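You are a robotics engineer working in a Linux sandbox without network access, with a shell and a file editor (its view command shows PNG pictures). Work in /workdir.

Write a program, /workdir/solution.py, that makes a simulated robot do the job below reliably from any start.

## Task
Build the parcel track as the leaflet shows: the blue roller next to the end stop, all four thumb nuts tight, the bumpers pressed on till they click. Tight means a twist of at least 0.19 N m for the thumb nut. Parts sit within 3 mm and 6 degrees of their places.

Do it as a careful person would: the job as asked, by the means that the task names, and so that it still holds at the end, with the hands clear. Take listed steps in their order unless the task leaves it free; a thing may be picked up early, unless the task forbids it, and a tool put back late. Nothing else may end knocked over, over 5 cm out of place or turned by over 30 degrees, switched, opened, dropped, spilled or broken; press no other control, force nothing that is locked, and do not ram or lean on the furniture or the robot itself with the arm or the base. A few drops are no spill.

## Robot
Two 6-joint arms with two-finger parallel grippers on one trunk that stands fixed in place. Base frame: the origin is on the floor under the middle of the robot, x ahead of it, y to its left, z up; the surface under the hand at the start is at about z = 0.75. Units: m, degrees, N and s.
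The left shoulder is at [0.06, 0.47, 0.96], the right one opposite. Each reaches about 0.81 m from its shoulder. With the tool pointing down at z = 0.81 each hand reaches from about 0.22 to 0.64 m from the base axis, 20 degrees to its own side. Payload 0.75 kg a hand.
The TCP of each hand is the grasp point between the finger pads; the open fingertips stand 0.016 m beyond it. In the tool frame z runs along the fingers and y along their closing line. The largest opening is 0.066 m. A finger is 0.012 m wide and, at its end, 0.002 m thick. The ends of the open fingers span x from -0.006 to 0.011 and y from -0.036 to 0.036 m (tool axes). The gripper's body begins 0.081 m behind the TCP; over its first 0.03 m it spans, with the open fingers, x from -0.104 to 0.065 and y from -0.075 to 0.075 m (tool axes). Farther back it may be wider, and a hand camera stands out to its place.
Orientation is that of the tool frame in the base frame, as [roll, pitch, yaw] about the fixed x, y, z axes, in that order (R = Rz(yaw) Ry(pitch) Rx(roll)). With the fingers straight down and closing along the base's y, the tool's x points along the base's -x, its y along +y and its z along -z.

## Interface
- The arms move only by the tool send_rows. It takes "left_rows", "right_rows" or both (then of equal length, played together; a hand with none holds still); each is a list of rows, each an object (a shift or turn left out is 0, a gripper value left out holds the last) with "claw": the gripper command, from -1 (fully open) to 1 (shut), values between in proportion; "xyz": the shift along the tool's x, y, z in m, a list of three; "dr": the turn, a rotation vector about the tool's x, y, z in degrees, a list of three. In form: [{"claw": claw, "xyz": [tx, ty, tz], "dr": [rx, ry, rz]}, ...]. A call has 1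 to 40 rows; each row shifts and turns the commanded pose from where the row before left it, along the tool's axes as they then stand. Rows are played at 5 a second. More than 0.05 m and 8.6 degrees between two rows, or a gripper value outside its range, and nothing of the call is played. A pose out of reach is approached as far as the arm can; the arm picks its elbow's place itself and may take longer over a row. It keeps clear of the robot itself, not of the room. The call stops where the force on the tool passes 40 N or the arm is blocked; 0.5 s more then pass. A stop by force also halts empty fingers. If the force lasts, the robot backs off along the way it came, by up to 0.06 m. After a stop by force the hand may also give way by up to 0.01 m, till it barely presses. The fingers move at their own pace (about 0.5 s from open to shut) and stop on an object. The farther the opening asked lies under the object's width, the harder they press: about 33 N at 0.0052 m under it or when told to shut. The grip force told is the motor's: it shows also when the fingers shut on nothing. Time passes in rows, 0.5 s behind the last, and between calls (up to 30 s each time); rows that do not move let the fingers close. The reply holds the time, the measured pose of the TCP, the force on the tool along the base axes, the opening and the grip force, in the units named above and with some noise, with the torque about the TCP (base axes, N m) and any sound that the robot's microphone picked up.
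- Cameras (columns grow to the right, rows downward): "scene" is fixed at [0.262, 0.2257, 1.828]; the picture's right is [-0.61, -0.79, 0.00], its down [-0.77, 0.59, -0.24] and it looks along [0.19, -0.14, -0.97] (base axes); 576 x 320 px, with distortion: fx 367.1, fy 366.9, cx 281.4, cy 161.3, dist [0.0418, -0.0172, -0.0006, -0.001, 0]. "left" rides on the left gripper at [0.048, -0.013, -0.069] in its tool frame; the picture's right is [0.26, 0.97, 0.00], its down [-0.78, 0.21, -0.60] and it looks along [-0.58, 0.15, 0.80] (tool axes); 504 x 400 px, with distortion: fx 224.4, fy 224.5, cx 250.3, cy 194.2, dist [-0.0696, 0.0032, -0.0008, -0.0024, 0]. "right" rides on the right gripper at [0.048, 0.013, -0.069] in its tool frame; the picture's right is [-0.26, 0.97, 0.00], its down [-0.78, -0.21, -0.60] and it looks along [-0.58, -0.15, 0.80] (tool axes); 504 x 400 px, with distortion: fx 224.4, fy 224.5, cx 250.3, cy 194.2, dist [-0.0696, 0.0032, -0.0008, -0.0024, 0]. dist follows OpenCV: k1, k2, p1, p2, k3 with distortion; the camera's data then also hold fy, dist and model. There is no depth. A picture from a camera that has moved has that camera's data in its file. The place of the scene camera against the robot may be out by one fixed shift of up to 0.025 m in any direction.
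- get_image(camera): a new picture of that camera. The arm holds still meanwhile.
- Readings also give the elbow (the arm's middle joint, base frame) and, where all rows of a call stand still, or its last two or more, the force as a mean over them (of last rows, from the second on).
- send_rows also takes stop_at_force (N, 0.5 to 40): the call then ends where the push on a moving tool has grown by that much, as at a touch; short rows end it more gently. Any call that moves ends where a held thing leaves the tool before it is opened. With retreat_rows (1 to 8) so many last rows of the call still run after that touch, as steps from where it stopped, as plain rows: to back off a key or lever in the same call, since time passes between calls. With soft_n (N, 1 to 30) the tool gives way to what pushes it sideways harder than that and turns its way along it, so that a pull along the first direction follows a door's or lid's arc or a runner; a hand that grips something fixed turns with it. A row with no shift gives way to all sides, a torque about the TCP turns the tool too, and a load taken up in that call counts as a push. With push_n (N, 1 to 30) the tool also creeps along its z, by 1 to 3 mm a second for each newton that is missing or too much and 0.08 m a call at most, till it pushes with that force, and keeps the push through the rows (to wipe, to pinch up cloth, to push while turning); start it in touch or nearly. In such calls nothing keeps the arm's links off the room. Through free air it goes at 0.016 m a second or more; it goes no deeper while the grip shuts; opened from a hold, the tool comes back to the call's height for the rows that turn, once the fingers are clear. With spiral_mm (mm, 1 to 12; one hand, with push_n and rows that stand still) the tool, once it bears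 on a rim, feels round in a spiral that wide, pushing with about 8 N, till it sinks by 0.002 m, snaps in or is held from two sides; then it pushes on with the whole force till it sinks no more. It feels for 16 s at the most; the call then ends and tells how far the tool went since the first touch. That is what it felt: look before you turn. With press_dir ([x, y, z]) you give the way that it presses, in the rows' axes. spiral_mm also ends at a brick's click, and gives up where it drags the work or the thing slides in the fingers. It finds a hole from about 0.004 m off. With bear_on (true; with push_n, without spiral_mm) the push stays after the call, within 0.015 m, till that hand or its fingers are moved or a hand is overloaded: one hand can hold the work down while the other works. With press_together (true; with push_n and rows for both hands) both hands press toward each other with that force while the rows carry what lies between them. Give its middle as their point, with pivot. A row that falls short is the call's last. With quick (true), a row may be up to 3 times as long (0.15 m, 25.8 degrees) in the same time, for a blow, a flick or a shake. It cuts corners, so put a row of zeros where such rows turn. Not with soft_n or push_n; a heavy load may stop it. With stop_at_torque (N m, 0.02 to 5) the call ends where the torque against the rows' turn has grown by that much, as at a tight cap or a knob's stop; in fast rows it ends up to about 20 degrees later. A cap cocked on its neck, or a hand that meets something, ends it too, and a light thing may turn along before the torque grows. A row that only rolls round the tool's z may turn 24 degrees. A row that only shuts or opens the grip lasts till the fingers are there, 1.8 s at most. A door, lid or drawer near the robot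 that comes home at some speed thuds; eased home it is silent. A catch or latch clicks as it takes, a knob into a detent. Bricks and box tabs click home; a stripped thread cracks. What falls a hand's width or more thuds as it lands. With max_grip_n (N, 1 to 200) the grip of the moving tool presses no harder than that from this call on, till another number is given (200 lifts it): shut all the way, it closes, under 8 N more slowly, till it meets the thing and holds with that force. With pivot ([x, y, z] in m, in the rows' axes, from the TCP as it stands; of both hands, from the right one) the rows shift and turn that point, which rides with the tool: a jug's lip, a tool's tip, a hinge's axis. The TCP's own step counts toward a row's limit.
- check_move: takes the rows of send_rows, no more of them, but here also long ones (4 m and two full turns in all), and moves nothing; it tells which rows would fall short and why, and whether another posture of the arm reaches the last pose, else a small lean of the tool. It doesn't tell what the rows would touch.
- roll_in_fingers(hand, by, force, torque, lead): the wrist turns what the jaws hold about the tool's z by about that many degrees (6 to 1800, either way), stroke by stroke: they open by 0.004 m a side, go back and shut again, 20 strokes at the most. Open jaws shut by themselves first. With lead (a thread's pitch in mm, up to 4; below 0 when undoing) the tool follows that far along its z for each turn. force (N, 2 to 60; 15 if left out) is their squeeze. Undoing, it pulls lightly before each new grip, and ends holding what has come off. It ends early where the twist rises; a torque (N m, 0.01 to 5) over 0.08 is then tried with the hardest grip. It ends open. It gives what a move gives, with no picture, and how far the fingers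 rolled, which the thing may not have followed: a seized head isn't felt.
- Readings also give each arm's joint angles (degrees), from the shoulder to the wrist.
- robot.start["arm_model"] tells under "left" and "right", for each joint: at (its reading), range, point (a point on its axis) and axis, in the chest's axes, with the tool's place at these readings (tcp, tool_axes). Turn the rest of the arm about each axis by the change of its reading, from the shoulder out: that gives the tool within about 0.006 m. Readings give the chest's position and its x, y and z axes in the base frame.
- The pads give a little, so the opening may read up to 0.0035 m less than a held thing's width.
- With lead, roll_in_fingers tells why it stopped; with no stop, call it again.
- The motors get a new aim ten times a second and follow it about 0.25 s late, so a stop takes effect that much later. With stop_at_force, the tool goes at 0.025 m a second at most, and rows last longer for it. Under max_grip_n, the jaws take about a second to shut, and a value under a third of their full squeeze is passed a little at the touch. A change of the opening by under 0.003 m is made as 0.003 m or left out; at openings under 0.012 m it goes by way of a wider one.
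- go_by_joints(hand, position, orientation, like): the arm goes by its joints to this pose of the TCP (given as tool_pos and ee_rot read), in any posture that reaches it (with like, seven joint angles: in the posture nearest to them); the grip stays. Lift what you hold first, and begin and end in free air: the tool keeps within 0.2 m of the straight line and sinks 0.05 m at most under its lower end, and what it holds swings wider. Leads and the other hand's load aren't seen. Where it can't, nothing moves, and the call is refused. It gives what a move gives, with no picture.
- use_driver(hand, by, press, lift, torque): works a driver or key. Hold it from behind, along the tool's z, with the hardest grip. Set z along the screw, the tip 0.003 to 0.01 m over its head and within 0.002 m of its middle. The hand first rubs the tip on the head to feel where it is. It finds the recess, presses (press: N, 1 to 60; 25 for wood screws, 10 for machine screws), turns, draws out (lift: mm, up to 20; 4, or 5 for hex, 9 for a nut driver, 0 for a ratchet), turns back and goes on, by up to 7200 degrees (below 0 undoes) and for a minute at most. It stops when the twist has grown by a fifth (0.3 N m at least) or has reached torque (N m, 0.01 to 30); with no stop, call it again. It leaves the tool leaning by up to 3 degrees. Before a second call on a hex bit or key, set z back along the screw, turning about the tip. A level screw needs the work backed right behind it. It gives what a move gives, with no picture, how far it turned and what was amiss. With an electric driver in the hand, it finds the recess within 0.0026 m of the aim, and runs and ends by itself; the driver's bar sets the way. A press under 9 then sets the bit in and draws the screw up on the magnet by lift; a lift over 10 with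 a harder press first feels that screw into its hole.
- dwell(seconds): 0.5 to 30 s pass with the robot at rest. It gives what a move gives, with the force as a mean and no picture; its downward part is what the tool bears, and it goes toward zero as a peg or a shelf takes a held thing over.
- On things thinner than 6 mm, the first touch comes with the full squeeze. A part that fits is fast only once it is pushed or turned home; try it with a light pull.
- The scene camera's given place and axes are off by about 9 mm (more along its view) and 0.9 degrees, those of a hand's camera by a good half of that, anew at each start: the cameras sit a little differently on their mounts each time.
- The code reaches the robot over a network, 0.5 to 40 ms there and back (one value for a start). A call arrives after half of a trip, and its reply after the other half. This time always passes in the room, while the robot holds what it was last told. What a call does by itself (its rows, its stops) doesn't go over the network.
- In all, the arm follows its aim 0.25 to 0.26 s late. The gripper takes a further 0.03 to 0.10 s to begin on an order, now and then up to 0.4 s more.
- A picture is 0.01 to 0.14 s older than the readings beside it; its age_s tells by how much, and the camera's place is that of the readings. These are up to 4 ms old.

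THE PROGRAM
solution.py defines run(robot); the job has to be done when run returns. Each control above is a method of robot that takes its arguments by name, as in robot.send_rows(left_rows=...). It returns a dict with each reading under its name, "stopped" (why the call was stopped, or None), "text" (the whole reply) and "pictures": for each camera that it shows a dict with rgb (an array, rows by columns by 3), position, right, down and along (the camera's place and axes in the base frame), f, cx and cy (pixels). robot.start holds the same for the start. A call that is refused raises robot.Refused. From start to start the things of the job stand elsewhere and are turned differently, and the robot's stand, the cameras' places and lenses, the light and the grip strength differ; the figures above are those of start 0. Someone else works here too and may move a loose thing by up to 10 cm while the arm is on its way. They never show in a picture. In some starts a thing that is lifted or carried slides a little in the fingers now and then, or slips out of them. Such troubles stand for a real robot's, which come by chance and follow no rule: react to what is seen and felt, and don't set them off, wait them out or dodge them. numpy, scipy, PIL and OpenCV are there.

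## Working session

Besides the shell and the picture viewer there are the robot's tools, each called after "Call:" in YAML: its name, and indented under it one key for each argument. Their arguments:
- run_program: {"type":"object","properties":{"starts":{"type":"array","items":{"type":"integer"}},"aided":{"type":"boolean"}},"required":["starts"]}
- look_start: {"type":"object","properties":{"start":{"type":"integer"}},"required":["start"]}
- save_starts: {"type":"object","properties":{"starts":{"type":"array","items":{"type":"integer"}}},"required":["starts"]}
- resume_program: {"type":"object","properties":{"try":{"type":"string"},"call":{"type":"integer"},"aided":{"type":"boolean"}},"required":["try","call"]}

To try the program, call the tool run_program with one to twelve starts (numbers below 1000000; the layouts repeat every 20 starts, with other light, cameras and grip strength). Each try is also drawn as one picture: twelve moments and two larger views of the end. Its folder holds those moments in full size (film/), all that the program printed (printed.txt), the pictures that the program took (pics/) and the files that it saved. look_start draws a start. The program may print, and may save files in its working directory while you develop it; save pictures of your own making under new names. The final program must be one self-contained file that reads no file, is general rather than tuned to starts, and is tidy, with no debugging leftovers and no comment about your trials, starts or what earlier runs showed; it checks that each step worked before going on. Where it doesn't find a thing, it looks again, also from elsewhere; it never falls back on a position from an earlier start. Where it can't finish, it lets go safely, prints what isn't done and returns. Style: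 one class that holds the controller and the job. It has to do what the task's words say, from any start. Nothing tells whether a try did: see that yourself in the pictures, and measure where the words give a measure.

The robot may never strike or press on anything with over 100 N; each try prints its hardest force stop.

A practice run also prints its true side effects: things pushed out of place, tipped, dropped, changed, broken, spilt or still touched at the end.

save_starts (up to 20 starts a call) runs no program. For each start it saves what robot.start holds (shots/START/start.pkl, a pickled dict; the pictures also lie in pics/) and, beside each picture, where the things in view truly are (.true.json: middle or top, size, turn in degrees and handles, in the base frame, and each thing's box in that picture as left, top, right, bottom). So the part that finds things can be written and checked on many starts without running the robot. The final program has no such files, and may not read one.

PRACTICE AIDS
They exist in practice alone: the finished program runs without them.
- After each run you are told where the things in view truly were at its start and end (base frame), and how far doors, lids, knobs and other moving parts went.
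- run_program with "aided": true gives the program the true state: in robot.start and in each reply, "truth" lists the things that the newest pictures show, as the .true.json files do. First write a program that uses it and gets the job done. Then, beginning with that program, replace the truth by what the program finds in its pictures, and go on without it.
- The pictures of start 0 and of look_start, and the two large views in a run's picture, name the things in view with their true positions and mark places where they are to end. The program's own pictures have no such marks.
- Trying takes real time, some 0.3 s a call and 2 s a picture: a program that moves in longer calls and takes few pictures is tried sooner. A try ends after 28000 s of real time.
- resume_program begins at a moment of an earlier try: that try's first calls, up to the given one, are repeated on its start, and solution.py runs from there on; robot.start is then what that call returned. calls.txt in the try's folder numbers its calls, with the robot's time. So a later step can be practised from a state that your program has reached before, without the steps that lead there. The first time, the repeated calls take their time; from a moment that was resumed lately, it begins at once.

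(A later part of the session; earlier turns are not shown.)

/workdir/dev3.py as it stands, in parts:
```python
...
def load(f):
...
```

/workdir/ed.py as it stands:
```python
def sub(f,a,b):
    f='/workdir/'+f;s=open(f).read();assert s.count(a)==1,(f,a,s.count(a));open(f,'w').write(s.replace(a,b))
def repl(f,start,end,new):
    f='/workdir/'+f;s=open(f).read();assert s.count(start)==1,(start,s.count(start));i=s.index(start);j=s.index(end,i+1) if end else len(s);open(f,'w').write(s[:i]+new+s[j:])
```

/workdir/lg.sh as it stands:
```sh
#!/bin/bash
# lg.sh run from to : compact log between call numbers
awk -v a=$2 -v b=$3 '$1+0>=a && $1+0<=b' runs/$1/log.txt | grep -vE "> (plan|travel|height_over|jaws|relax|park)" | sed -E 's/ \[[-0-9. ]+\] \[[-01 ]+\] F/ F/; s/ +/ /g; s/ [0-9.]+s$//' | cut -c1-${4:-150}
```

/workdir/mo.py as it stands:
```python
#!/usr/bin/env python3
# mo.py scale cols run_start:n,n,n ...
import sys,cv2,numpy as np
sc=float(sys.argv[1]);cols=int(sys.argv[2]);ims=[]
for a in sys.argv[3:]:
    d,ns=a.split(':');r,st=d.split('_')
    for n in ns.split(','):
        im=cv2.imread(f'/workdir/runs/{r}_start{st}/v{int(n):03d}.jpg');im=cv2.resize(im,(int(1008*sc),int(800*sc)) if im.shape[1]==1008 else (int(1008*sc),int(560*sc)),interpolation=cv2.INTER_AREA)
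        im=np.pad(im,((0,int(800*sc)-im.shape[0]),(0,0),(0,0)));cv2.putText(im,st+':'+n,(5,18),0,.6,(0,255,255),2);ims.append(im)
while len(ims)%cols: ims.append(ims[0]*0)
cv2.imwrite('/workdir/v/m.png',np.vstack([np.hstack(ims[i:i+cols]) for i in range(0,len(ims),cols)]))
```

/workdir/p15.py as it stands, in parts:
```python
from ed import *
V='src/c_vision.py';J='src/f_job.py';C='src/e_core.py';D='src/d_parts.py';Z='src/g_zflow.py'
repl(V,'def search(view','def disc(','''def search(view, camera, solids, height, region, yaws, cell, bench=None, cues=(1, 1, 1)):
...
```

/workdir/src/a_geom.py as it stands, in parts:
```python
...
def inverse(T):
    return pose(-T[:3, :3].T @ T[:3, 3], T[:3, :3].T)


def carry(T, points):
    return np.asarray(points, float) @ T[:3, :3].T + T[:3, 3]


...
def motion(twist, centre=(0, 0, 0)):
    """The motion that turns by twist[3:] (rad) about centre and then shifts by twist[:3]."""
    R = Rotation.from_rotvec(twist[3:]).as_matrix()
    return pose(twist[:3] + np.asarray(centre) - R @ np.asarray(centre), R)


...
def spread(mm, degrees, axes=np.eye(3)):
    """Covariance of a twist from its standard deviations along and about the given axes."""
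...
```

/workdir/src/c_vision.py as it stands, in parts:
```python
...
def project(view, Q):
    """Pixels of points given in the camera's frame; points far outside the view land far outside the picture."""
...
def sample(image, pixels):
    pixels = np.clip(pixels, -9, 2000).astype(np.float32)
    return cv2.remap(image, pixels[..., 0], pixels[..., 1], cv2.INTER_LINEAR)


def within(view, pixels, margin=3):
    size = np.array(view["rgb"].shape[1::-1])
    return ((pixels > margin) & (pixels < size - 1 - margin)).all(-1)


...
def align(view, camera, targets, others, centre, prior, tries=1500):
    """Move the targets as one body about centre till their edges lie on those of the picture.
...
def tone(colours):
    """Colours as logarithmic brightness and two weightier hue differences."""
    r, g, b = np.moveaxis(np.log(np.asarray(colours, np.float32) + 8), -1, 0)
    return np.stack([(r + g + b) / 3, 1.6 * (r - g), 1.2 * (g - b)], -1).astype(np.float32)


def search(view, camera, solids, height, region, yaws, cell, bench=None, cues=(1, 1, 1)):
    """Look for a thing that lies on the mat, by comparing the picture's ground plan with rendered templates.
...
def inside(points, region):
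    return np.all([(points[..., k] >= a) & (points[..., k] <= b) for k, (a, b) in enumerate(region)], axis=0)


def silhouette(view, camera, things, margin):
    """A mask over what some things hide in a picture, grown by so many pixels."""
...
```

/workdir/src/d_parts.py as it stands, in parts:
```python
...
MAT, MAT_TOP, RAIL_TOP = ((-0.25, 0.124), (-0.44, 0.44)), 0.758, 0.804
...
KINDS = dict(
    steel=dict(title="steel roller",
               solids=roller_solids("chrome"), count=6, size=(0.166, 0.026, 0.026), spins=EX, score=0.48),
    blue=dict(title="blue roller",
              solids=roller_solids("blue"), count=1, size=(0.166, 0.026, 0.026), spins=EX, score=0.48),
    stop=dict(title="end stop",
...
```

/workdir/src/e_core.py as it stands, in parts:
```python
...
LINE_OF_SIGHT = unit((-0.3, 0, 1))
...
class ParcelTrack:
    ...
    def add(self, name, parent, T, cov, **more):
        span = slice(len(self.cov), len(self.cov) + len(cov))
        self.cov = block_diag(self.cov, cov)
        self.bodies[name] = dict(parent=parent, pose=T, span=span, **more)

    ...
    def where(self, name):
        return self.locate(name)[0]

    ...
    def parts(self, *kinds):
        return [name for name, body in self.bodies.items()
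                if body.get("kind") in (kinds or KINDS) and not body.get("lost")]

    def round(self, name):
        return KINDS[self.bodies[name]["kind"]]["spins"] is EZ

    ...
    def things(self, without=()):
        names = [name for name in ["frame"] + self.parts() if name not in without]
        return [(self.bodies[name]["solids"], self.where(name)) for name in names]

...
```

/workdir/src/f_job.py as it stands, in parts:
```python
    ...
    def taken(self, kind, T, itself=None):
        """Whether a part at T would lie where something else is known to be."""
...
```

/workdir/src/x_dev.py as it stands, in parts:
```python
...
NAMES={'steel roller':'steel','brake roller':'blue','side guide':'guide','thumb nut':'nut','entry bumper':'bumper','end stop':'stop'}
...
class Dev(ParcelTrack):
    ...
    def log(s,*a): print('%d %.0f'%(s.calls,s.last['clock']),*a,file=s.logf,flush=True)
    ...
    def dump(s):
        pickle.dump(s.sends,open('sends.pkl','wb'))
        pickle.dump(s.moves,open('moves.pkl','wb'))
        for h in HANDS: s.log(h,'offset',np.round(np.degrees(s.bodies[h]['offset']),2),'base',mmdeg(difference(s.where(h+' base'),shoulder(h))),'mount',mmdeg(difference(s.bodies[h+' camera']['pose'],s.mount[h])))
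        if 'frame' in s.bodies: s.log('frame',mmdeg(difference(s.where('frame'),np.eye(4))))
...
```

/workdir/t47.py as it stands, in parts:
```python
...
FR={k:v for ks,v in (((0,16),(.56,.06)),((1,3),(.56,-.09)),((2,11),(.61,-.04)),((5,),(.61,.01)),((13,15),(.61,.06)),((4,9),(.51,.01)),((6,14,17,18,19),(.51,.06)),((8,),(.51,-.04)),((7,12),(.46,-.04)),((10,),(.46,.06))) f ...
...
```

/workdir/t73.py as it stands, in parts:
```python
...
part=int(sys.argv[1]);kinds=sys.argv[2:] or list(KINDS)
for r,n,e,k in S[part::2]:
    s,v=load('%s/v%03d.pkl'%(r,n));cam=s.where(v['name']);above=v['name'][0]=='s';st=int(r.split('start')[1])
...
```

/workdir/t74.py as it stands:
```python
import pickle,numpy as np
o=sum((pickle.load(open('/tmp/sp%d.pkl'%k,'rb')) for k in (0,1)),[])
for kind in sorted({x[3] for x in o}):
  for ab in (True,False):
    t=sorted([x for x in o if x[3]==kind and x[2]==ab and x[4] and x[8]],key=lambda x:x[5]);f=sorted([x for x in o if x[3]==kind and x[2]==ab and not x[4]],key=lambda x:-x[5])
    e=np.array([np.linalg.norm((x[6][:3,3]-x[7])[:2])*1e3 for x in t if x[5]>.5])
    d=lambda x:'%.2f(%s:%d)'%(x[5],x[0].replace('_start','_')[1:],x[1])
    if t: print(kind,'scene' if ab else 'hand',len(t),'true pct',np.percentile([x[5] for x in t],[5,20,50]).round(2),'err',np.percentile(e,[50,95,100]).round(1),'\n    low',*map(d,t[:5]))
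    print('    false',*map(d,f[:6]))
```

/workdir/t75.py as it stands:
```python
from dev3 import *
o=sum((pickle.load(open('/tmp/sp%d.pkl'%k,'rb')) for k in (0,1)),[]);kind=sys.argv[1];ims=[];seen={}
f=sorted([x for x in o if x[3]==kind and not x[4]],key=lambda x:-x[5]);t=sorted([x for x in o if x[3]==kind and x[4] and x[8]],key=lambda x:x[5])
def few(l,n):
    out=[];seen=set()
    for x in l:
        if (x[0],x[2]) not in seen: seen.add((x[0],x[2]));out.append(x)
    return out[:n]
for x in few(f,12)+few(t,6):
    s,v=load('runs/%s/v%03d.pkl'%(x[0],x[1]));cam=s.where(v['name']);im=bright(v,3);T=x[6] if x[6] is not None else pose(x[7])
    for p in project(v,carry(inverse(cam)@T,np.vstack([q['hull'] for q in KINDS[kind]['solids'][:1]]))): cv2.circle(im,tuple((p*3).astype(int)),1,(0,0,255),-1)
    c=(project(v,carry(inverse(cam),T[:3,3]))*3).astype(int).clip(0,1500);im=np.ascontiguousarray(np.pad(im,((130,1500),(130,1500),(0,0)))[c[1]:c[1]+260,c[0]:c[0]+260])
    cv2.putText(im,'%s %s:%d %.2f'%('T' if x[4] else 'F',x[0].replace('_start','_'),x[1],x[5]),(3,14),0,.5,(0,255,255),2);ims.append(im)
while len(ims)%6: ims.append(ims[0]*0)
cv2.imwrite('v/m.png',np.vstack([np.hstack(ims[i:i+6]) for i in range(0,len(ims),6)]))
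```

View /workdir/v/m.png

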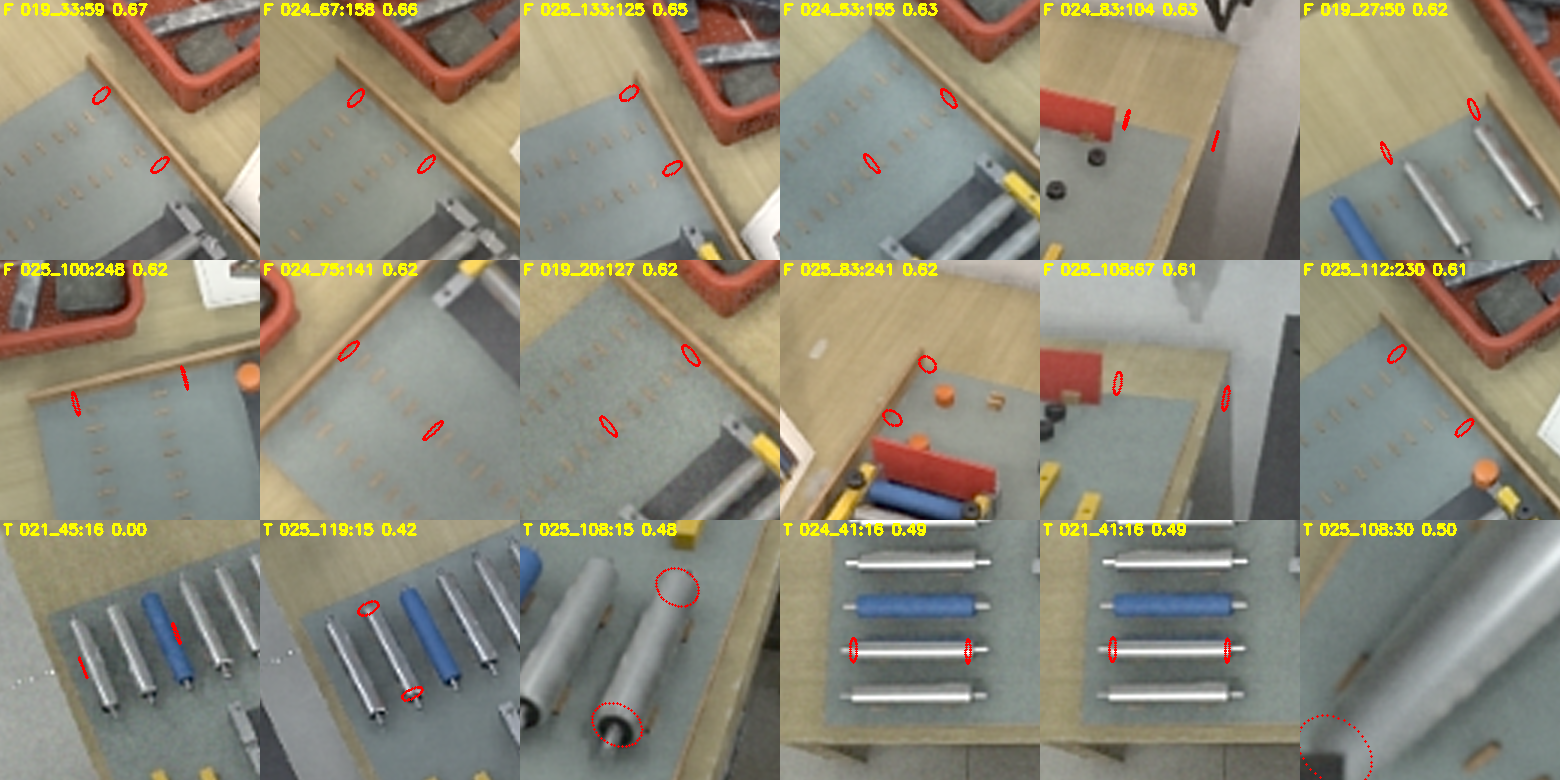

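```bash
cd /workdir && python3 - <<'EOF'
from ed import *
V='src/c_vision.py'
sub(V,'''    """Colours as logarithmic brightness and two weightier hue differences."""
    r, g, b = np.moveaxis(np.log(np.asarray(colours, np.float32) + 8), -1, 0)
    return np.stack([(r + g + b) / 3, 1.6 * (r - g), 1.2 * (g - b)], -1).astype(np.float32)''','''    """Colours on logarithmic scales: brightness, from blue to yellow, and from green to purple."""
    r, g, b = np.moveaxis(np.log(np.asarray(colours, np.float32) + 8), -1, 0)
    return np.stack([(r + g + b) / 3, 1.13 * r - 0.28 * g - 0.85 * b, 1.13 * r - 1.98 * g + 0.85 * b], -1)''')
EOF
cat > t76.py <<'EOF'
from dev3 import *
from t47 import FR
S=json.load(open('spots.json'));out=[];kind='steel'
VAR=[(1,1,1),(.3,.4,1),(.15,.3,1),(.15,.6,1),(.5,.6,1)]
S=[o for o in S if o[3]<=2 or o[0][-3:] in('108','119','112') or o[0].endswith('024_start64')]
for r,n,e,k in S[int(sys.argv[1])::2]:
    s,v=load('%s/v%03d.pkl'%(r,n));cam=s.where(v['name']);above=v['name'][0]=='s';st=int(r.split('start')[1])
    for p in s.parts():
        if not s.bodies[p].get('fitted',s.bodies[p]['parent']): s.bodies[p]['lost']=True
    off=s.where('frame')[:3,3]-np.r_[FR[st%20],RAIL_TOP]
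    blind=v['robot']|silhouette(v,cam,s.things(),1);B=s.where('bench')
    xs,ys=B[:2,3:]+np.add(MAT,(.005,-.005))
    if not above:
        ray=cam[:3,:3]@s.mount[v['name'][:-7]][:3,:3].T@LINE_OF_SIGHT;t=cam[:3,3]+ray*(MAT_TOP-cam[2,3])/ray[2]
        xs,ys=np.clip(t[0]+np.array([-.15,.15]),*xs),np.clip(t[1]+np.array([-.15,.15]),*ys)
    for iv,cues in enumerate(VAR):
        v['blind']=blind
        sh=KINDS[kind];h=MAT_TOP+sh['size'][2]/2;cuts=np.linspace(*ys,5 if above else 3)
        hits=sorted([x for stp in zip(cuts,cuts[1:]) for x in search(v,cam,sh['solids'],h,(xs,stp),range(0,180,10),.0025,B,cues)],key=cheapest,reverse=True)
        tr=[np.array(t['centre'])+off for t in s.truth if NAMES.get(t['name'])==kind and abs(t['centre'][2]-h)<.004];tr=[c for c in tr if inside(c,(xs,ys))]
        def share(T):
            if T is None or iv!=1: return (0,0,T)
            f=align(v,cam,[(sh['solids'],T)],s.things()+[(s.bodies['bench']['solids'],B)]+v['grippers'],T[:3,3],spread((4.5,4.5,.3),(.3,.3,4)),600);return f['share'],f['count'],motion(f['twist'],T[:3,3])@T
        for c in tr:
            m=[(sc,T) for sc,T in hits if np.linalg.norm((T[:3,3]-c)[:2])<.025];px=project(v,carry(inverse(cam),c))
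            out.append((r[5:],n,above,'steel%d'%iv,1,m[0][0] if m else 0,m[0][1] if m else None,c,bool(within(v,px)) and not sample(blind,px[None,None])[0,0],share(m[0][1] if m else None)))
        alltr=[np.array(t['centre'])+off for t in s.truth if NAMES.get(t['name']) in('steel','blue')]
        f=[(sc,T) for sc,T in hits if not s.taken(kind,T) and all(np.linalg.norm((T[:3,3]-c)[:2])>.1 for c in alltr)]
        for x in f[:2]: out.append((r[5:],n,above,'steel%d'%iv,0,*x,None,True,share(x[1])))
pickle.dump(out,open('/tmp/sp%s.pkl'%sys.argv[1],'wb'))
EOF
export OMP_NUM_THREADS=1; time (python3 t76.py 0 & python3 t76.py 1; wait); python3 t74.py
```

```text
steel0 scene 251 true pct [0.32 0.48 0.58] err [ 2.9  7.8 23.4] 
    low 0.00(25_108:28) 0.00(25_108:15) 0.00(25_108:67) 0.00(25_119:39) 0.28(25_119:52)
    false 0.58(24_65:16) 0.55(25_109:16) 0.55(25_109:16) 0.55(19_33:59) 0.55(21_47:16) 0.54(21_47:16)
steel0 hand 8 true pct [0.   0.12 0.46] err [ 8.6 10.7 11. ] 
    low 0.00(24_64:69) 0.00(25_108:30) 0.29(25_119:41) 0.38(25_108:34) 0.53(25_108:34)
    false 0.32(25_112:232)
steel1 scene 251 true pct [0.45 0.55 0.64] err [2.8 6.3 8.9] 
    low 0.31(25_108:67) 0.33(25_108:28) 0.34(25_108:15) 0.37(25_119:15) 0.38(25_119:39)
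    false 0.48(19_33:59) 0.47(19_33:59) 0.43(25_133:125) 0.43(25_133:125) 0.41(21_47:16) 0.39(24_75:141)
steel1 hand 8 true pct [0.3  0.34 0.51] err [ 6.9 10.7 11. ] 
    low 0.28(25_108:30) 0.34(24_64:69) 0.35(25_119:41) 0.45(25_108:34) 0.57(25_108:34)
    false 0.26(25_108:32) 0.26(25_112:232)
steel2 scene 251 true pct [0.58 0.64 0.71] err [2.6 5.6 8.9] 
    low 0.45(25_108:15) 0.47(25_108:67) 0.47(25_108:28) 0.49(25_119:15) 0.50(21_45:16)
    false 0.45(25_133:125) 0.44(19_33:59) 0.42(19_33:59) 0.42(21_47:16) 0.42(25_75:16) 0.42(25_75:16)
steel2 hand 8 true pct [0.4  0.45 0.59] err [4.6 8.9 9.3] 
    low 0.37(25_108:30) 0.43(25_119:41) 0.48(24_64:69) 0.55(25_108:34) 0.62(25_108:34)
    false 0.35(25_108:33) 0.33(25_108:33) 0.33(25_108:32) 0.32(25_119:57) 0.29(25_119:57)
steel3 scene 251 true pct [0.55 0.64 0.7 ] err [2.8 5.6 8.9] 
    low 0.45(25_108:15) 0.46(25_119:15) 0.47(25_108:67) 0.47(25_108:28) 0.49(25_108:15)
    false 0.49(19_33:59) 0.46(19_33:59) 0.46(25_133:125) 0.46(25_133:125) 0.44(24_75:141) 0.43(24_53:155)
steel3 hand 8 true pct [0.4  0.44 0.57] err [ 4.6 10.6 11. ] 
    low 0.38(25_108:30) 0.42(25_119:41) 0.47(24_64:69) 0.54(25_108:34) 0.61(25_108:34)
    false 0.37(25_108:32) 0.27(25_108:33) 0.27(25_112:236) 0.27(25_112:232) 0.27(25_112:236) 0.27(25_112:231)
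steel4 scene 251 true pct [0.37 0.51 0.6 ] err [2.9 7.4 8.9] 
    low 0.00(25_108:67) 0.27(25_108:28) 0.28(25_108:15) 0.30(25_119:39) 0.31(25_119:15)
    false 0.52(19_33:59) 0.50(24_65:16) 0.50(24_65:16) 0.50(21_47:16) 0.49(21_47:16) 0.48(25_109:16)
steel4 hand 8 true pct [0.1  0.29 0.48] err [ 8.6 10.7 11. ] 
    low 0.00(25_108:30) 0.27(24_64:69) 0.31(25_119:41) 0.41(25_108:34) 0.54(25_108:34)
    false
real	2m53.503s
user	5m28.759s
sys	0m0.176s
```

```bash
cd /workdir && python3 - <<'EOF'
import pickle,numpy as np
o=sum((pickle.load(open('/tmp/sp%d.pkl'%k,'rb')) for k in (0,1)),[])
for ab in (True,False):
    t=[x for x in o if x[3]=='steel1' and x[2]==ab and x[4] and x[8] and x[6] is not None];f=[x for x in o if x[3]=='steel1' and x[2]==ab and not x[4]]
    print(ab,'true share',np.percentile([x[9][0] for x in t],[0,2,5,20,50]).round(2),'err after',np.percentile([np.linalg.norm((x[9][2][:3,3]-x[7])[:2])*1e3 for x in t],[50,95,100]).round(1),'false',np.percentile([x[9][0] for x in f],[50,80,95,100]).round(2),len(f))
    if not ab: print([(round(x[5],2),round(x[9][0],2),x[9][1],np.round((x[9][2][:3,3]-x[7])[:2]*1e3).tolist()) for x in t])
EOF
sed -i 's/^VAR=.*/VAR=[(.08,.25,1),(.04,.15,1),(0,.3,1)]/; s/iv!=1/iv!=0/' t76.py; export OMP_NUM_THREADS=1; (python3 t76.py 0 & python3 t76.py 1; wait); python3 t74.py
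```

```text
True true share [0.17 0.2  0.22 0.27 0.34] err after [3.1 7.  9.8] false [0.13 0.22 0.28 0.44] 86
False true share [0.48 0.49 0.49 0.52 0.59] err after [ 1.2 17.5 26.1] false [0.06 0.07 0.08 0.08] 2
[(np.float64(0.34), 0.58, 117, [-1.0, -1.0]), (np.float64(0.28), 0.48, 82, [-0.0, -26.0]), (np.float64(0.67), 0.5, 85, [2.0, 0.0]), (np.float64(0.57), 0.65, 137, [-0.0, 1.0]), (np.float64(0.72), 0.75, 138, [0.0, 1.0]), (np.float64(0.84), 0.57, 109, [1.0, 1.0]), (np.float64(0.45), 0.61, 80, [-0.0, 1.0]), (np.float64(0.35), 0.6, 120, [0.0, -0.0])]
steel0 scene 251 true pct [0.64 0.7  0.77] err [2.8 5.5 7.7] 
    low 0.54(21_45:16) 0.54(25_108:15) 0.58(25_108:28) 0.58(25_119:15) 0.58(25_108:15)
    false 0.50(21_47:16) 0.50(24_75:141) 0.50(25_75:131) 0.50(25_83:241) 0.50(25_75:16) 0.50(25_75:16)
steel0 hand 8 true pct [0.47 0.53 0.65] err [3.9 8.3 8.5] 
    low 0.45(25_108:30) 0.50(25_119:41) 0.58(24_64:69) 0.63(25_108:34) 0.67(25_108:34)
    false 0.46(25_108:33) 0.44(25_119:57) 0.43(25_119:57) 0.43(25_108:33) 0.39(25_112:236) 0.38(25_112:236)
steel1 scene 251 true pct [0.66 0.73 0.8 ] err [2.8 5.6 8. ] 
    low 0.56(21_45:16) 0.58(25_108:15) 0.62(21_45:16) 0.63(25_108:15) 0.63(25_108:28)
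    false 0.65(25_119:39) 0.64(25_119:39) 0.62(25_119:52) 0.62(25_119:52) 0.60(25_108:67) 0.59(25_108:28)
steel1 hand 8 true pct [0.51 0.58 0.68] err [3.2 8.2 8.5] 
    low 0.49(25_108:30) 0.54(25_119:41) 0.64(24_64:69) 0.67(25_108:34) 0.69(25_108:34)
    false 0.58(25_108:33) 0.55(25_119:57) 0.55(25_119:57) 0.54(25_108:33) 0.54(25_108:68) 0.53(25_108:29)
steel2 scene 251 true pct [0.67 0.74 0.8 ] err [2.8 6.2 8.2] 
    low 0.56(21_45:16) 0.59(25_108:15) 0.62(21_45:16) 0.63(25_119:15) 0.63(25_108:15)
    false 0.65(21_41:16) 0.65(24_41:16) 0.65(24_41:16) 0.61(21_45:16) 0.59(25_119:39) 0.59(25_119:15)
steel2 hand 8 true pct [0.52 0.59 0.68] err [3.9 8.2 8.5] 
    low 0.50(25_108:30) 0.55(25_119:41) 0.65(24_64:69) 0.68(25_108:34) 0.69(25_108:34)
    false 0.61(25_108:68) 0.61(25_108:29) 0.55(25_112:235) 0.52(25_108:33) 0.49(25_112:236) 0.49(25_112:236)
```

```bash
cd /workdir && sed -i "s/^CUES=.*/CUES=dict(steel=(.08,.25,1))/; s/^for r,n,e,k in S\[part::2\]/S=[o for o in S if o[3]<=2 or o[0][-3:] in('108','119','112') or o[0][-11:] in('024_start64','024_start75','024_start83')]\nfor r,n,e,k in S[part::2]/" t73.py && export OMP_NUM_THREADS=1; (python3 t73.py 0 nut stop bumper & python3 t73.py 1 nut stop bumper; wait); python3 t74.py; python3 t75.py nut; cp v/m.png v/m1.png;  python3 t75.py stop
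```

```text
bumper scene 140 true pct [0.94 0.96 0.96] err [ 2.1  4.5 11. ] 
    low 0.90(24_70:130) 0.91(25_109:226) 0.92(24_83:308) 0.92(24_83:307) 0.92(24_56:202)
    false 0.91(25_108:28) 0.90(25_108:15) 0.90(25_108:67) 0.82(24_83:240) 0.80(24_83:104) 0.79(24_83:16)
bumper hand 5 true pct [0.77 0.81 0.84] err [4.9 8.6 9. ] 
    low 0.76(25_119:57) 0.83(25_119:57) 0.84(25_108:33) 0.87(25_108:33) 0.91(24_75:188)
    false 0.75(24_64:68) 0.73(25_108:29) 0.73(25_108:68) 0.68(25_108:32) 0.67(25_108:33) 0.66(25_119:55)
nut scene 255 true pct [0.91 0.93 0.95] err [ 2.3  5.4 10.4] 
    low 0.65(24_83:307) 0.66(24_83:308) 0.67(24_83:307) 0.67(24_83:308) 0.85(25_75:131)
    false 0.89(24_53:155) 0.85(24_75:182) 0.84(24_64:156) 0.84(25_111:16) 0.83(24_64:67) 0.83(19_20:127)
nut hand 24 true pct [0.52 0.65 0.83] err [ 3.4 15.  17. ] 
    low 0.37(25_108:33) 0.52(25_119:40) 0.52(25_119:53) 0.61(24_83:309) 0.65(25_119:57)
    false 0.81(25_112:235) 0.77(25_112:237) 0.76(25_112:236) 0.74(24_75:189) 0.73(25_108:34) 0.71(24_75:188)
stop scene 54 true pct [0.77 0.82 0.93] err [ 2.6  5.7 18.3] 
    low 0.00(25_108:15) 0.76(24_56:16) 0.76(21_56:16) 0.77(24_64:156) 0.77(24_64:16)
    false 0.79(24_83:240) 0.60(25_119:52) 0.59(25_133:125) 0.58(24_75:141) 0.58(25_112:230) 0.58(25_112:229)
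stop hand 7 true pct [0.24 0.82 0.83] err [6.5 8.6 8.7] 
    low 0.00(24_64:68) 0.81(25_108:33) 0.83(25_119:53) 0.83(25_119:57) 0.83(25_119:40)
    false 0.60(25_108:33) 0.58(25_119:57) 0.58(24_75:188) 0.58(24_75:189) 0.58(25_108:34) 0.55(25_112:235)
```

View /workdir/v/m1.png

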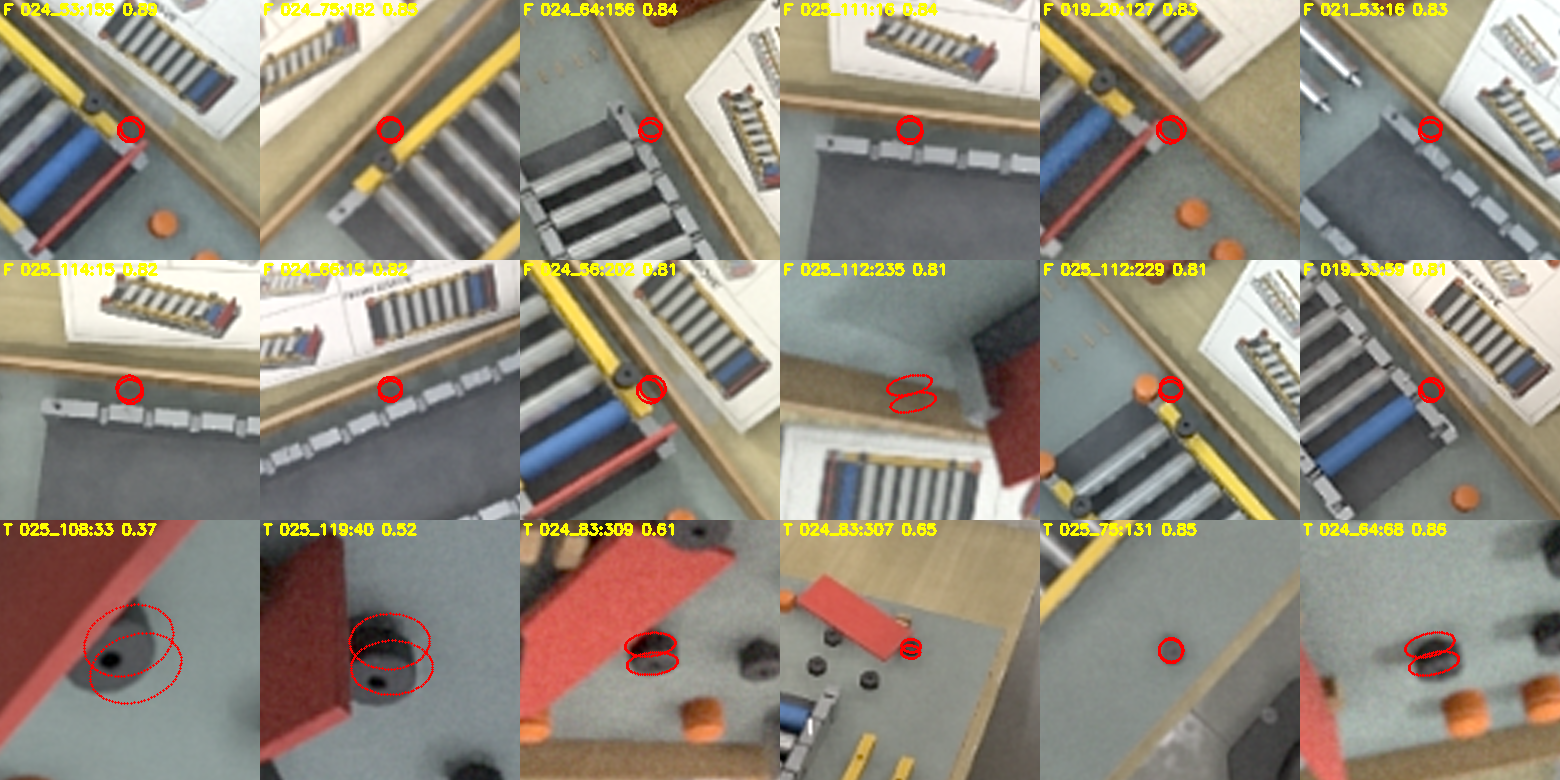

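View /workdir/v/m.png

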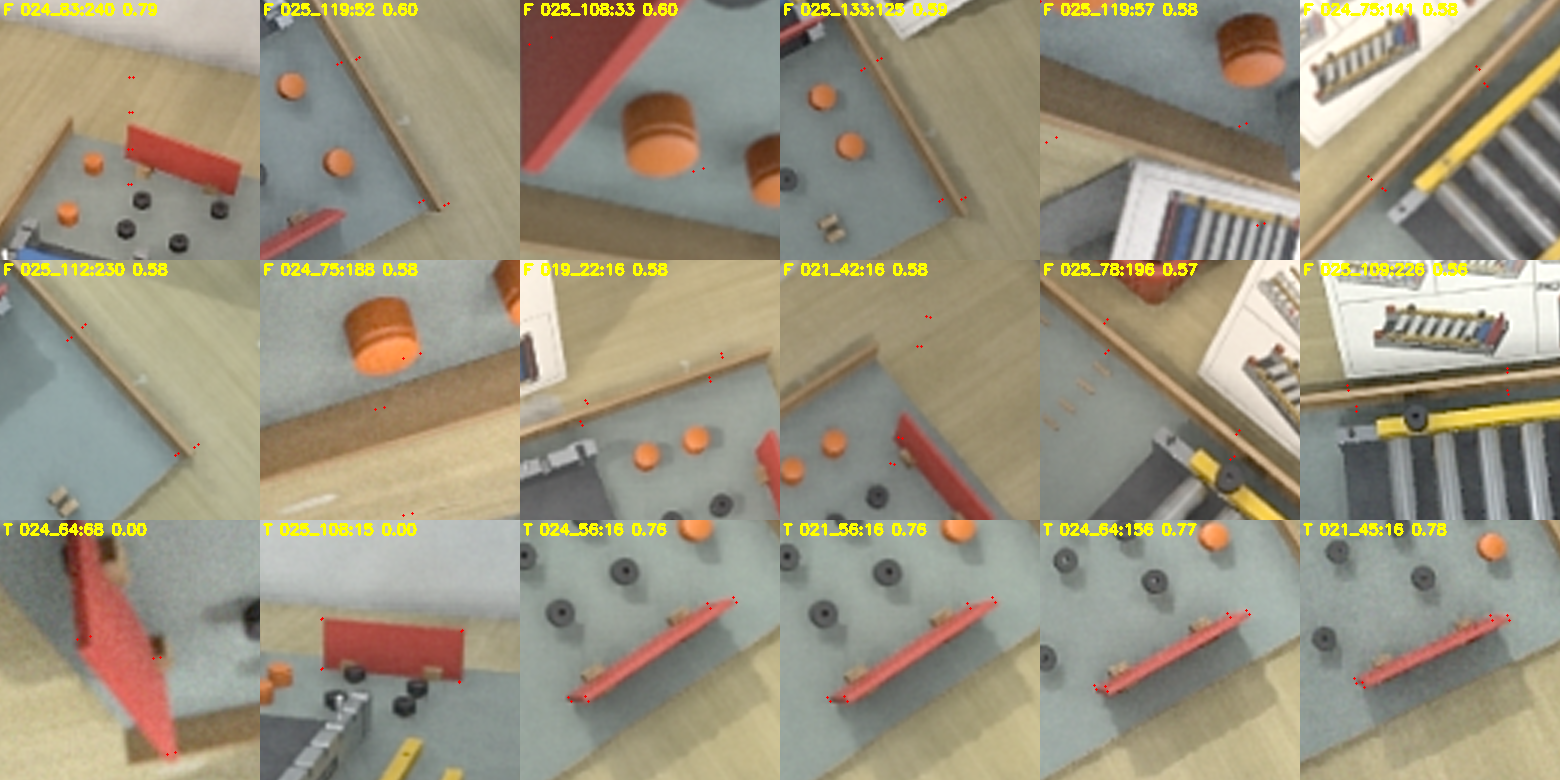

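```bash
cd /workdir && ./lg.sh 025_start112 805 836 170 | head -70
```

```text
805 1802 v224 r frame ok 0.58 122 [0.3 -0.2 0.3|-0.0 -0.1 -0.1] far 0.6
805 1802 v224 r bumper 1 ok 0.99 81 [0.4 -0.4 -0.4|0.1 -0.2 0.0] far 0.4 [-0.5 5.2 -0.1]
806 1810 drive r 32 [-1.3 0.4 0.7|-0.2 -0.1 0.3] F [4.7, -1.1, 0.3]
806 1810 > pick left bumper 1
806 1810 > seize left bumper 1
807 1817 drive l 27 [-3.3 2.3 -2.0|0.2 0.1 0.0] F [-3.3, 7.3, 1.5]
808 1817 v225 l frame ok 0.57 147 [1.0 -0.3 0.5|-0.1 -0.1 0.0] far 0.8
808 1817 v225 l bumper 1 ok 0.94 85 [-0.5 -0.4 0.3|0.1 -0.0 0.0] far 0.9 [-0.7 5. 0.3]
808 1817 > grip left bumper 1
809 1819 drive l 2 [-1.5 0.9 -1.3|0.2 0.3 -0.0] F [-4.1, 6.1, 2.0]
810 1820 drive l 1 [1.4 -1.7 1.5|-0.2 -0.0 0.0] F [-0.3, 1.3, -3.7]
811 1821 drive l 1 [0.2 -0.0 -0.1|-0.0 -0.2 0.1] F [4.3, -9.0, -3.9]
812 1823 drive l 5 [-0.6 0.1 0.1|0.2 -0.1 -0.1] F [0.7, -2.3, 2.8]
813 1824 op 0.0266 31.2 F [1.7, -1.6, 8.0] [0.34, -0.04, -0.09] at [0.2698 0.042 0.7791]
814 1826 drive l 4 [-0.2 -0.0 -1.4|0.3 0.2 -0.2] F [-0.2, 0.0, -4.8]
814 1826 > thread left bumper 1 0.017
814 1826 > line_up left bumper 1 0.017
815 1830 drive l 14 [-0.2 -0.7 -0.2|-0.2 0.0 -0.1] F [6.3, -6.6, -1.5]
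816 1830 v226 l frame ok 0.52 104 [-0.3 -1.3 0.8|-0.3 0.1 0.2] far 1.1
816 1830 v226 l bumper 1 ok 0.78 82 [-0.3 0.5 0.4|0.3 -0.0 0.0] far 0.6 [ 1.3 5.5 -0.3]
817 1832 drive l 2 [-0.2 -0.1 -0.4|-0.0 -0.0 -0.0] F [0.3, -1.1, 3.3]
818 1832 v227 l frame ok 0.53 101 [-0.0 -0.2 -0.1|-0.0 -0.0 0.0] far 0.4
818 1832 v227 l bumper 1 ok 0.81 83 [-0.2 0.2 0.8|0.2 -0.1 0.0] far 1.1 [ 1.1 5.8 -0. ]
819 1834 drive l 4 [-0.4 0.7 -0.3|0.1 -0.0 -0.1] F [-0.1, -1.6, 2.9]
820 1834 v228 l frame ok 0.43 82 [-0.1 -0.5 0.1|-0.0 0.0 0.0] far 1.1
820 1834 v228 l bumper 1 ok 0.73 74 [-0.2 0.2 0.6|0.8 0.1 -0.0] far 1.0 [1.1 5.8 0.1]
820 1834 height_over 9.1
820 1834 > press left 10
821 1836 op 0.0266 30.8 F [2.3, -2.2, 3.8] [0.1, 0.01, -0.07] at [0.3852 0.1487 0.829 ]
821 1836 > press left 16
822 1837 op 0.0266 31.6 F [-0.7, 0.1, 15.6] [-0.1, -0.2, 0.0] at [0.3852 0.1484 0.826 ]
822 1837 > press left 21
823 1838 op 0.0266 31.5 F [1.9, -2.5, 19.3] [0.12, -0.2, -0.15] at [0.3849 0.1484 0.8249]
823 1838 > press left 25
824 1840 op 0.0266 31.3 F [3.6, -4.1, 19.7] [0.17, 0.13, -0.04] at [0.3849 0.1489 0.8215]
824 1840 > press left 28
825 1841 op 0.0256 30.4 F [3.5, -3.0, 20.8] [0.19, 0.09, -0.07] at [0.3845 0.1498 0.8143]
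825 1841 > press left 31
826 1842 op 0.0223 31.0 F [1.4, -1.7, 18.5] [0.04, -0.44, -0.22] at [0.3844 0.1519 0.803 ]
826 1842 > press left 33
827 1844 op 0.0205 31.2 F [8.4, -9.3, 20.5] [0.38, -0.49, -0.43] at [0.3844 0.1521 0.7946]
827 1844 > press left 35
828 1845 op 0.0191 30.5 F [4.3, -4.1, 23.0] [0.24, 0.08, -0.45] at [0.3849 0.152 0.7843]
828 1845 > press left 35
829 1846 op 0.0191 31.3 F [0.0, 0.1, 39.3] [0.21, 0.08, -0.4] at [0.3851 0.1519 0.784 ]
829 1846 FAIL 16 bumper bumper 1 does not click ['fit_bumper']
830 1846 TEXT send_rows ['stops so far: 1, the hardest at 41 N', 'stopped in row 1 (left hand): the force on the tool passed its limit at 41 N (the readings are from afte
830 1847 BELIEVE right [ 0.2 0.4 0.6 -0. 0.1 0.1]
830 1847 op 0.0389 0.2 F [2.7, 0.2, 0.0] [0.01, 0.11, -0.02] at [ 0.2974 -0.5593 0.9509]
831 1847 TEXT send_rows ['stops so far: 1, the hardest at 41 N'] None
831 1848 op 0.049 0.1 F [-0.6, 0.8, -1.9] [-0.14, -0.17, 0.02] at [ 0.2976 -0.5588 0.9509]
832 1848 TEXT go_by_joints ['stops so far: 1, the hardest at 41 N'] None
832 1849 BELIEVE right [-0.1 0.2 -1. 0.1 0. 0. ]
833 1849 TEXT send_rows ['stops so far: 1, the hardest at 41 N'] None
833 1850 op 0.0176 30.6 F [0.7, 1.9, -26.0] [-0.22, 0.1, -0.14] at [0.3835 0.1513 0.7868]
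834 1850 TEXT send_rows ['stops so far: 1, the hardest at 41 N'] None
834 1851 op 0.0281 1.6 F [-2.4, -1.2, -5.1] [-0.11, -0.06, 0.02] at [0.388 0.1356 0.8126]
835 1851 TEXT send_rows ['stops so far: 1, the hardest at 41 N'] None
835 1854 drive l 6 [12.2 -6.0 38.2|-3.2 -3.1 -1.7] F [1.1, -0.7, -4.4]
836 1854 TEXT send_rows ['stops so far: 1, the hardest at 41 N'] None
836 1859 drive l 24 [19.7 -3.8 6.4|-3.5 -3.3 -2.5] F [4.4, 1.4, 0.0]
836 1859 > survey
```

```bash
cd /workdir && cat > t77.py <<'EOF'
import re,glob,sys
for r in sorted(sum((glob.glob('runs/%s_start*'%a) for a in sys.argv[1:]),[])):
    cur=None
    for l in open(r+'/log.txt'):
        w=l.split()
        if len(w)<4: continue
        if w[2]=='>' and w[3]=='fit_bumper': cur=[];pr=False;h=''
        elif cur is not None:
            if 'height_over' in l and w[2]!='>': h=w[3]
            if w[2]=='>' and w[3]=='press': pr=True;hand=w[4][0]
            elif 'snap' in l: cur.append('SNAP')
            elif w[2]=='op' and pr:
                m=re.search(r'op (\S+) (\S+) F \[(.*?)\].*at \[(.*?)\]',l);cur.append('%.0f@%.1f'%(float(m[3].split(',')[2]),float(m[4].split()[2])*1e3-800));pr=False;g=m[2]
            elif w[2] in('DONE','FAIL') : print(r[5:].replace('_start','_'),hand,'g',g,'h',h,*cur);cur=None
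EOF
python3 t77.py 024 025 2>&1 | head -60
```

```text
024_41 l g 32.8 h 11.6 7@31.0 13@28.4 19@26.6 SNAP 19@25.8
024_41 l g 32.8 h 10.4 4@27.8 15@26.4 SNAP 22@24.7
024_53 l g 31.3 h 8.2 6@27.5 19@26.0 SNAP 19@25.0
024_53 l g 31.4 h 12.9 3@30.4 14@24.5 21@24.3 SNAP 25@23.2
024_56 l g 29.6 h 10.9 3@27.7 18@27.0 SNAP 24@24.9
024_56 l g 30.1 h 10.2 4@30.8 16@27.6 SNAP 20@26.6
024_62 l g 26.9 h 11.7 5@30.5 13@26.5 SNAP 16@25.1
024_62 l g 27.1 h 9.7 4@27.6 17@26.4 20@26.5 26@26.3 SNAP 27@25.2
024_64 l g 31.0 h 8.3 6@28.3 SNAP 18@26.5
024_64 l g 30.7 h 9.7 4@30.9 17@26.9 20@26.7 21@26.1 SNAP 25@22.0
024_65 l g 33.2 h 12.3 6@33.0 11@26.9 SNAP 21@25.7
024_65 l g 33.2 h 9.1 4@25.7 SNAP 17@23.7
024_66 l g 24.9 h 13.1 6@33.0 13@26.6 SNAP 18@24.6
024_66 l g 25.1 h 11.1 3@29.8 11@25.3 SNAP 25@24.0
024_67 l g 32.7 h 9.3 5@29.1 17@26.4 SNAP 18@25.6
024_67 l g 33.7 h 8.9 3@27.6 SNAP 17@24.2
024_70 l g 32.9 h 9.2 4@28.7 16@26.1 SNAP 22@25.0
024_70 l g 32.9 h 9.3 4@29.6 12@26.5 SNAP 19@25.4
025_100 l g 33.5 h 7.9 6@31.6 17@29.7 SNAP 20@28.9
025_100 l g 33.5 h 
025_100 l g 32.8 h 8.8 4@28.5 16@25.5 21@25.6 SNAP 23@24.7
025_109 l g 26.7 h 10.4 4@30.7 14@27.1 SNAP 23@24.3
025_109 l g 27.3 h 10.0 3@28.8 14@26.4 SNAP 23@25.4
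025_111 l g 33.0 h 9.8 5@29.6 15@27.2 SNAP 21@25.9
025_111 l g 32.6 h 10.3 5@26.3 14@24.6 SNAP 22@22.9
025_112 l g 30.7 h 9.8 5@27.4 SNAP 18@25.7
025_112 l g 31.3 h 9.1 4@29.0 16@26.0 19@24.9 20@21.5 21@14.3 18@3.0 20@-5.4 23@-15.7 39@-16.0
025_114 l g 26.8 h 9.3 4@30.9 16@29.3 SNAP 23@28.0
025_114 l g 26.6 h 8.8 4@27.6 15@25.7 SNAP 20@24.4
025_117 l g 29.3 h 12.9 3@33.3 13@27.1 SNAP 18@21.6
025_117 l g 29.0 h 9.1 4@30.4 17@27.8 20@26.7 SNAP 22@25.5
025_133 l g 30.9 h 11.6 5@34.2 12@28.7 20@28.5 SNAP 29@26.8
025_133 l g 31.1 h 8.7 5@29.0 SNAP 16@26.3
025_75 l g 33.2 h 9.8 4@30.9 15@29.0 SNAP 25@27.3
025_75 l g 32.7 h 10.4 3@27.5 SNAP 16@25.0
025_78 l g 31.5 h 12.3 2@30.6 16@26.0 SNAP 16@25.3
025_78 l g 31.2 h 8.5 4@29.1 16@25.9 SNAP 20@25.0
025_83 l g 32.1 h 12.1 8@33.2 14@27.9 SNAP 18@24.2
025_83 l g 31.8 h 10.2 3@25.7 15@25.2 SNAP 20@24.2
```

```bash
cd /workdir && ./lg.sh 025_start111 190 216 140 | grep -vE "frame ok" | head -60; ./lg.sh 025_start111 236 254 140 | grep -vE "frame ok|drive" | head -40
```

```text
190 400 drive l 4 [0.6 -0.7 -1.2|-0.1 0.4 0.1] F [9.8, -5.8, -3.2]
191 406 drive l 24 [-1.6 0.5 0.9|0.3 -0.1 -0.1] F [5.6, 1.7, 1.0]
191 406 > thread right steel 5 0.021
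191 406 > line_up right steel 5 0.021
192 413 drive r 30 [-0.1 -1.5 -0.6|0.2 0.3 -0.1] F [0.7, 1.2, 1.0]
192 413 > face left 0.17
193 420 drive l 29 [-1.4 -0.4 3.6|-0.0 -0.4 -0.2] F [-10.8, 6.3, -0.4]
193 420 face left dist 260 [ 0.26 -0.79 -0.55] [-32. 50. 44. -30. 57. 51.]
194 420 v064 l steel 5 ok 0.41 62 [0.6 0.5 -0.8|0.0 -0.1 0.1] far 0.6 [ 4. 1.1 -0.1]
195 420 v065 r steel 5 ok 0.55 88 [-0.9 0.1 0.1|0.0 -0.2 0.2] far 1.9 [4.7 1.2 0.2]
196 425 drive r 2 [-0.0 0.6 -2.0|0.1 0.4 -0.1] F [-9.7, -9.1, -0.9]
197 425 v066 l steel 5 ok 0.43 70 [-0.1 -0.2 0.6|-0.0 0.7 0.1] far 1.3 [4.4 1. 0.4]
198 425 v067 r steel 5 ok 0.59 96 [-0.7 0.1 -0.1|0.0 -0.1 -0.1] far 2.0 [3.2 1.6 0.3]
199 429 drive r 1 [0.2 0.2 -2.6|0.2 0.2 -0.1] F [14.6, 10.6, -4.1]
200 430 drive r 3 [-0.3 0.2 -0.0|0.2 -0.0 -0.1] F [1.1, 0.2, 1.5]
201 430 v068 l steel 5 NO 0.33 53 [-0.2 -0.0 0.2|0.0 0.3 0.1] far 0.4 [3.3 1.6 0.5]
202 430 v069 r steel 5 ok 0.68 120 [-0.4 0.0 0.2|0.0 0.1 0.0] far 0.6 [3.1 1.6 0.1]
202 430 height_over 11.4
203 435 drive r 4 [-0.3 0.3 1.0|0.2 0.1 0.0] F [0.5, 0.2, 5.0]
204 435 v070 l steel 5 NO 0.33 45 [-0.1 -0.1 0.7|0.0 -0.1 -0.0] far 0.6 [ 3.3 1.9 -0.1]
205 435 v071 r steel 5 ok 0.69 113 [-0.1 0.0 -0.0|-0.0 -0.0 -0.0] far 0.4 [3.5 1.9 0.1]
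205 435 height_over 0.1
205 435 > release right steel 5 frame
206 439 op 0.0251 32.8 F [-5.9, -3.7, -2.8] [0.17, -0.1, 0.03] at [ 0.5899 -0.0861 0.8057]
207 441 op 0.0338 0.0 F [2.9, 2.5, 0.2] [-0.15, 0.05, -0.01] at [ 0.5898 -0.0861 0.8057]
208 443 drive r 6 [0.6 1.3 3.2|-0.0 -0.2 0.1] F [11.6, 8.6, -3.5]
208 443 > confirm right steel 5
209 443 v072 l steel 5 NO 0.43 64 [0.2 -0.5 0.5|-0.0 0.1 -0.0] far 0.7 [ 3.6 1.5 -0. ]
210 450 drive r 28 [0.2 1.6 -0.1|-0.1 -0.1 0.3] F [5.9, -1.6, -0.6]
210 450 > face left 0.15
211 453 drive l 6 [-1.0 -1.3 2.7|-0.2 -0.1 -0.2] F [-11.0, 7.5, 1.2]
211 453 face left dist 210 [ 0.42 -0.72 -0.55] [-38. 54. 42. -20. 47. 31.]
212 453 v073 l steel 5 NO 0.37 70 [-0.1 -0.3 0.3|-0.0 0.0 -0.0] far 0.4 [ 3.6 1.5 -0. ]
212 453 > face left 0.15
213 457 drive l 10 [0.0 1.5 -4.0|0.1 0.7 0.3] F [-11.8, 4.7, 2.2]
213 457 face left dist 240 [ 0.1 -0.97 -0.23] [-23. 62. 44. -65. 57. 90.]
214 457 v074 l steel 5 NO 0.38 28 [-0.1 -0.2 0.5|-0.0 -0.2 -0.1] far 0.6 [ 3.6 1.5 -0. ]
214 457 FAIL 5 steel steel 5 does not sit in its place ['fit_long', 'confirm']
215 458 op 0.0657 0.1 F [-6.3, 2.1, -0.8] [-0.01, -0.08, 0.11] at [0.611 0.0666 0.8661]
216 459 op 0.0657 0.0 F [-6.4, 2.1, -0.9] [0.03, -0.06, 0.11] at [0.6112 0.0665 0.8664]
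236 502 v080 r steel 5 ok 0.64 85 [-1.3 0.1 0.2|0.0 0.2 0.0] far 1.5 [2.8 0.8 0. ]
239 508 v081 l steel 5 ok 0.51 81 [0.2 0.1 1.1|0.0 0.1 0.0] far 0.9 [3.6 1.1 1. ]
240 508 v082 r steel 5 ok 0.61 90 [-0.1 0.1 -0.3|-0.0 -0.1 -0.0] far 1.2 [4. 1. 0.5]
240 508 height_over 14.5
242 511 v083 l steel 5 NO 0.33 40 [0.5 -0.1 0.0|-0.0 -0.5 -0.1] far 0.6 [3.4 1.5 0.1]
243 511 v084 r steel 5 ok 0.66 96 [0.0 0.0 -0.1|0.0 0.1 -0.0] far 0.6 [4. 1.5 0.2]
243 511 height_over 0.2
243 511 > release right steel 5 frame
244 515 op 0.0251 33.3 F [-4.6, -3.6, -2.5] [0.16, -0.14, 0.06] at [ 0.6001 -0.0861 0.8063]
245 516 op 0.0338 0.1 F [-2.7, -1.9, -1.3] [-0.05, -0.01, 0.06] at [ 0.6001 -0.0858 0.8066]
246 519 > confirm right steel 5
247 519 v085 l steel 5 NO 0.39 61 [0.4 -0.7 0.5|-0.0 0.0 -0.1] far 0.9 [ 3.5 1.3 -0. ]
248 526 > face left 0.15
249 528 face left dist 210 [ 0.42 -0.72 -0.55] [-38. 54. 42. -19. 47. 31.]
250 528 v086 l steel 5 NO 0.43 77 [-0.1 -0.2 0.4|-0.0 -0.1 0.0] far 0.4 [ 3.5 1.3 -0. ]
250 528 > face left 0.15
251 532 face left dist 240 [ 0.1 -0.97 -0.23] [-23. 61. 45. -65. 56. 91.]
252 532 v087 l steel 5 ok 0.67 44 [1.0 0.2 -1.6|0.0 -1.3 -0.3] far 0.6 SHIFTED [ 4.5 1.5 -1.7]
252 532 > sits steel 5
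252 532 sits False [-1. 0.5 3.5 1. 0.2 0.2]
252 532 FAIL 5 steel steel 5 does not sit in its place ['fit_long', 'confirm']
253 534 op 0.0657 0.1 F [-3.7, 1.6, -0.6] [0.08, -0.1, 0.1] at [0.6111 0.0671 0.8657]
254 535 op 0.0657 0.0 F [-3.2, 1.8, -0.7] [0.0, -0.1, 0.11] at [0.6111 0.0671 0.8661]
```

```bash
cd /workdir && ./mo.py 0.75 2 025_111:72,73,71,87
```

```text
(no output)
```

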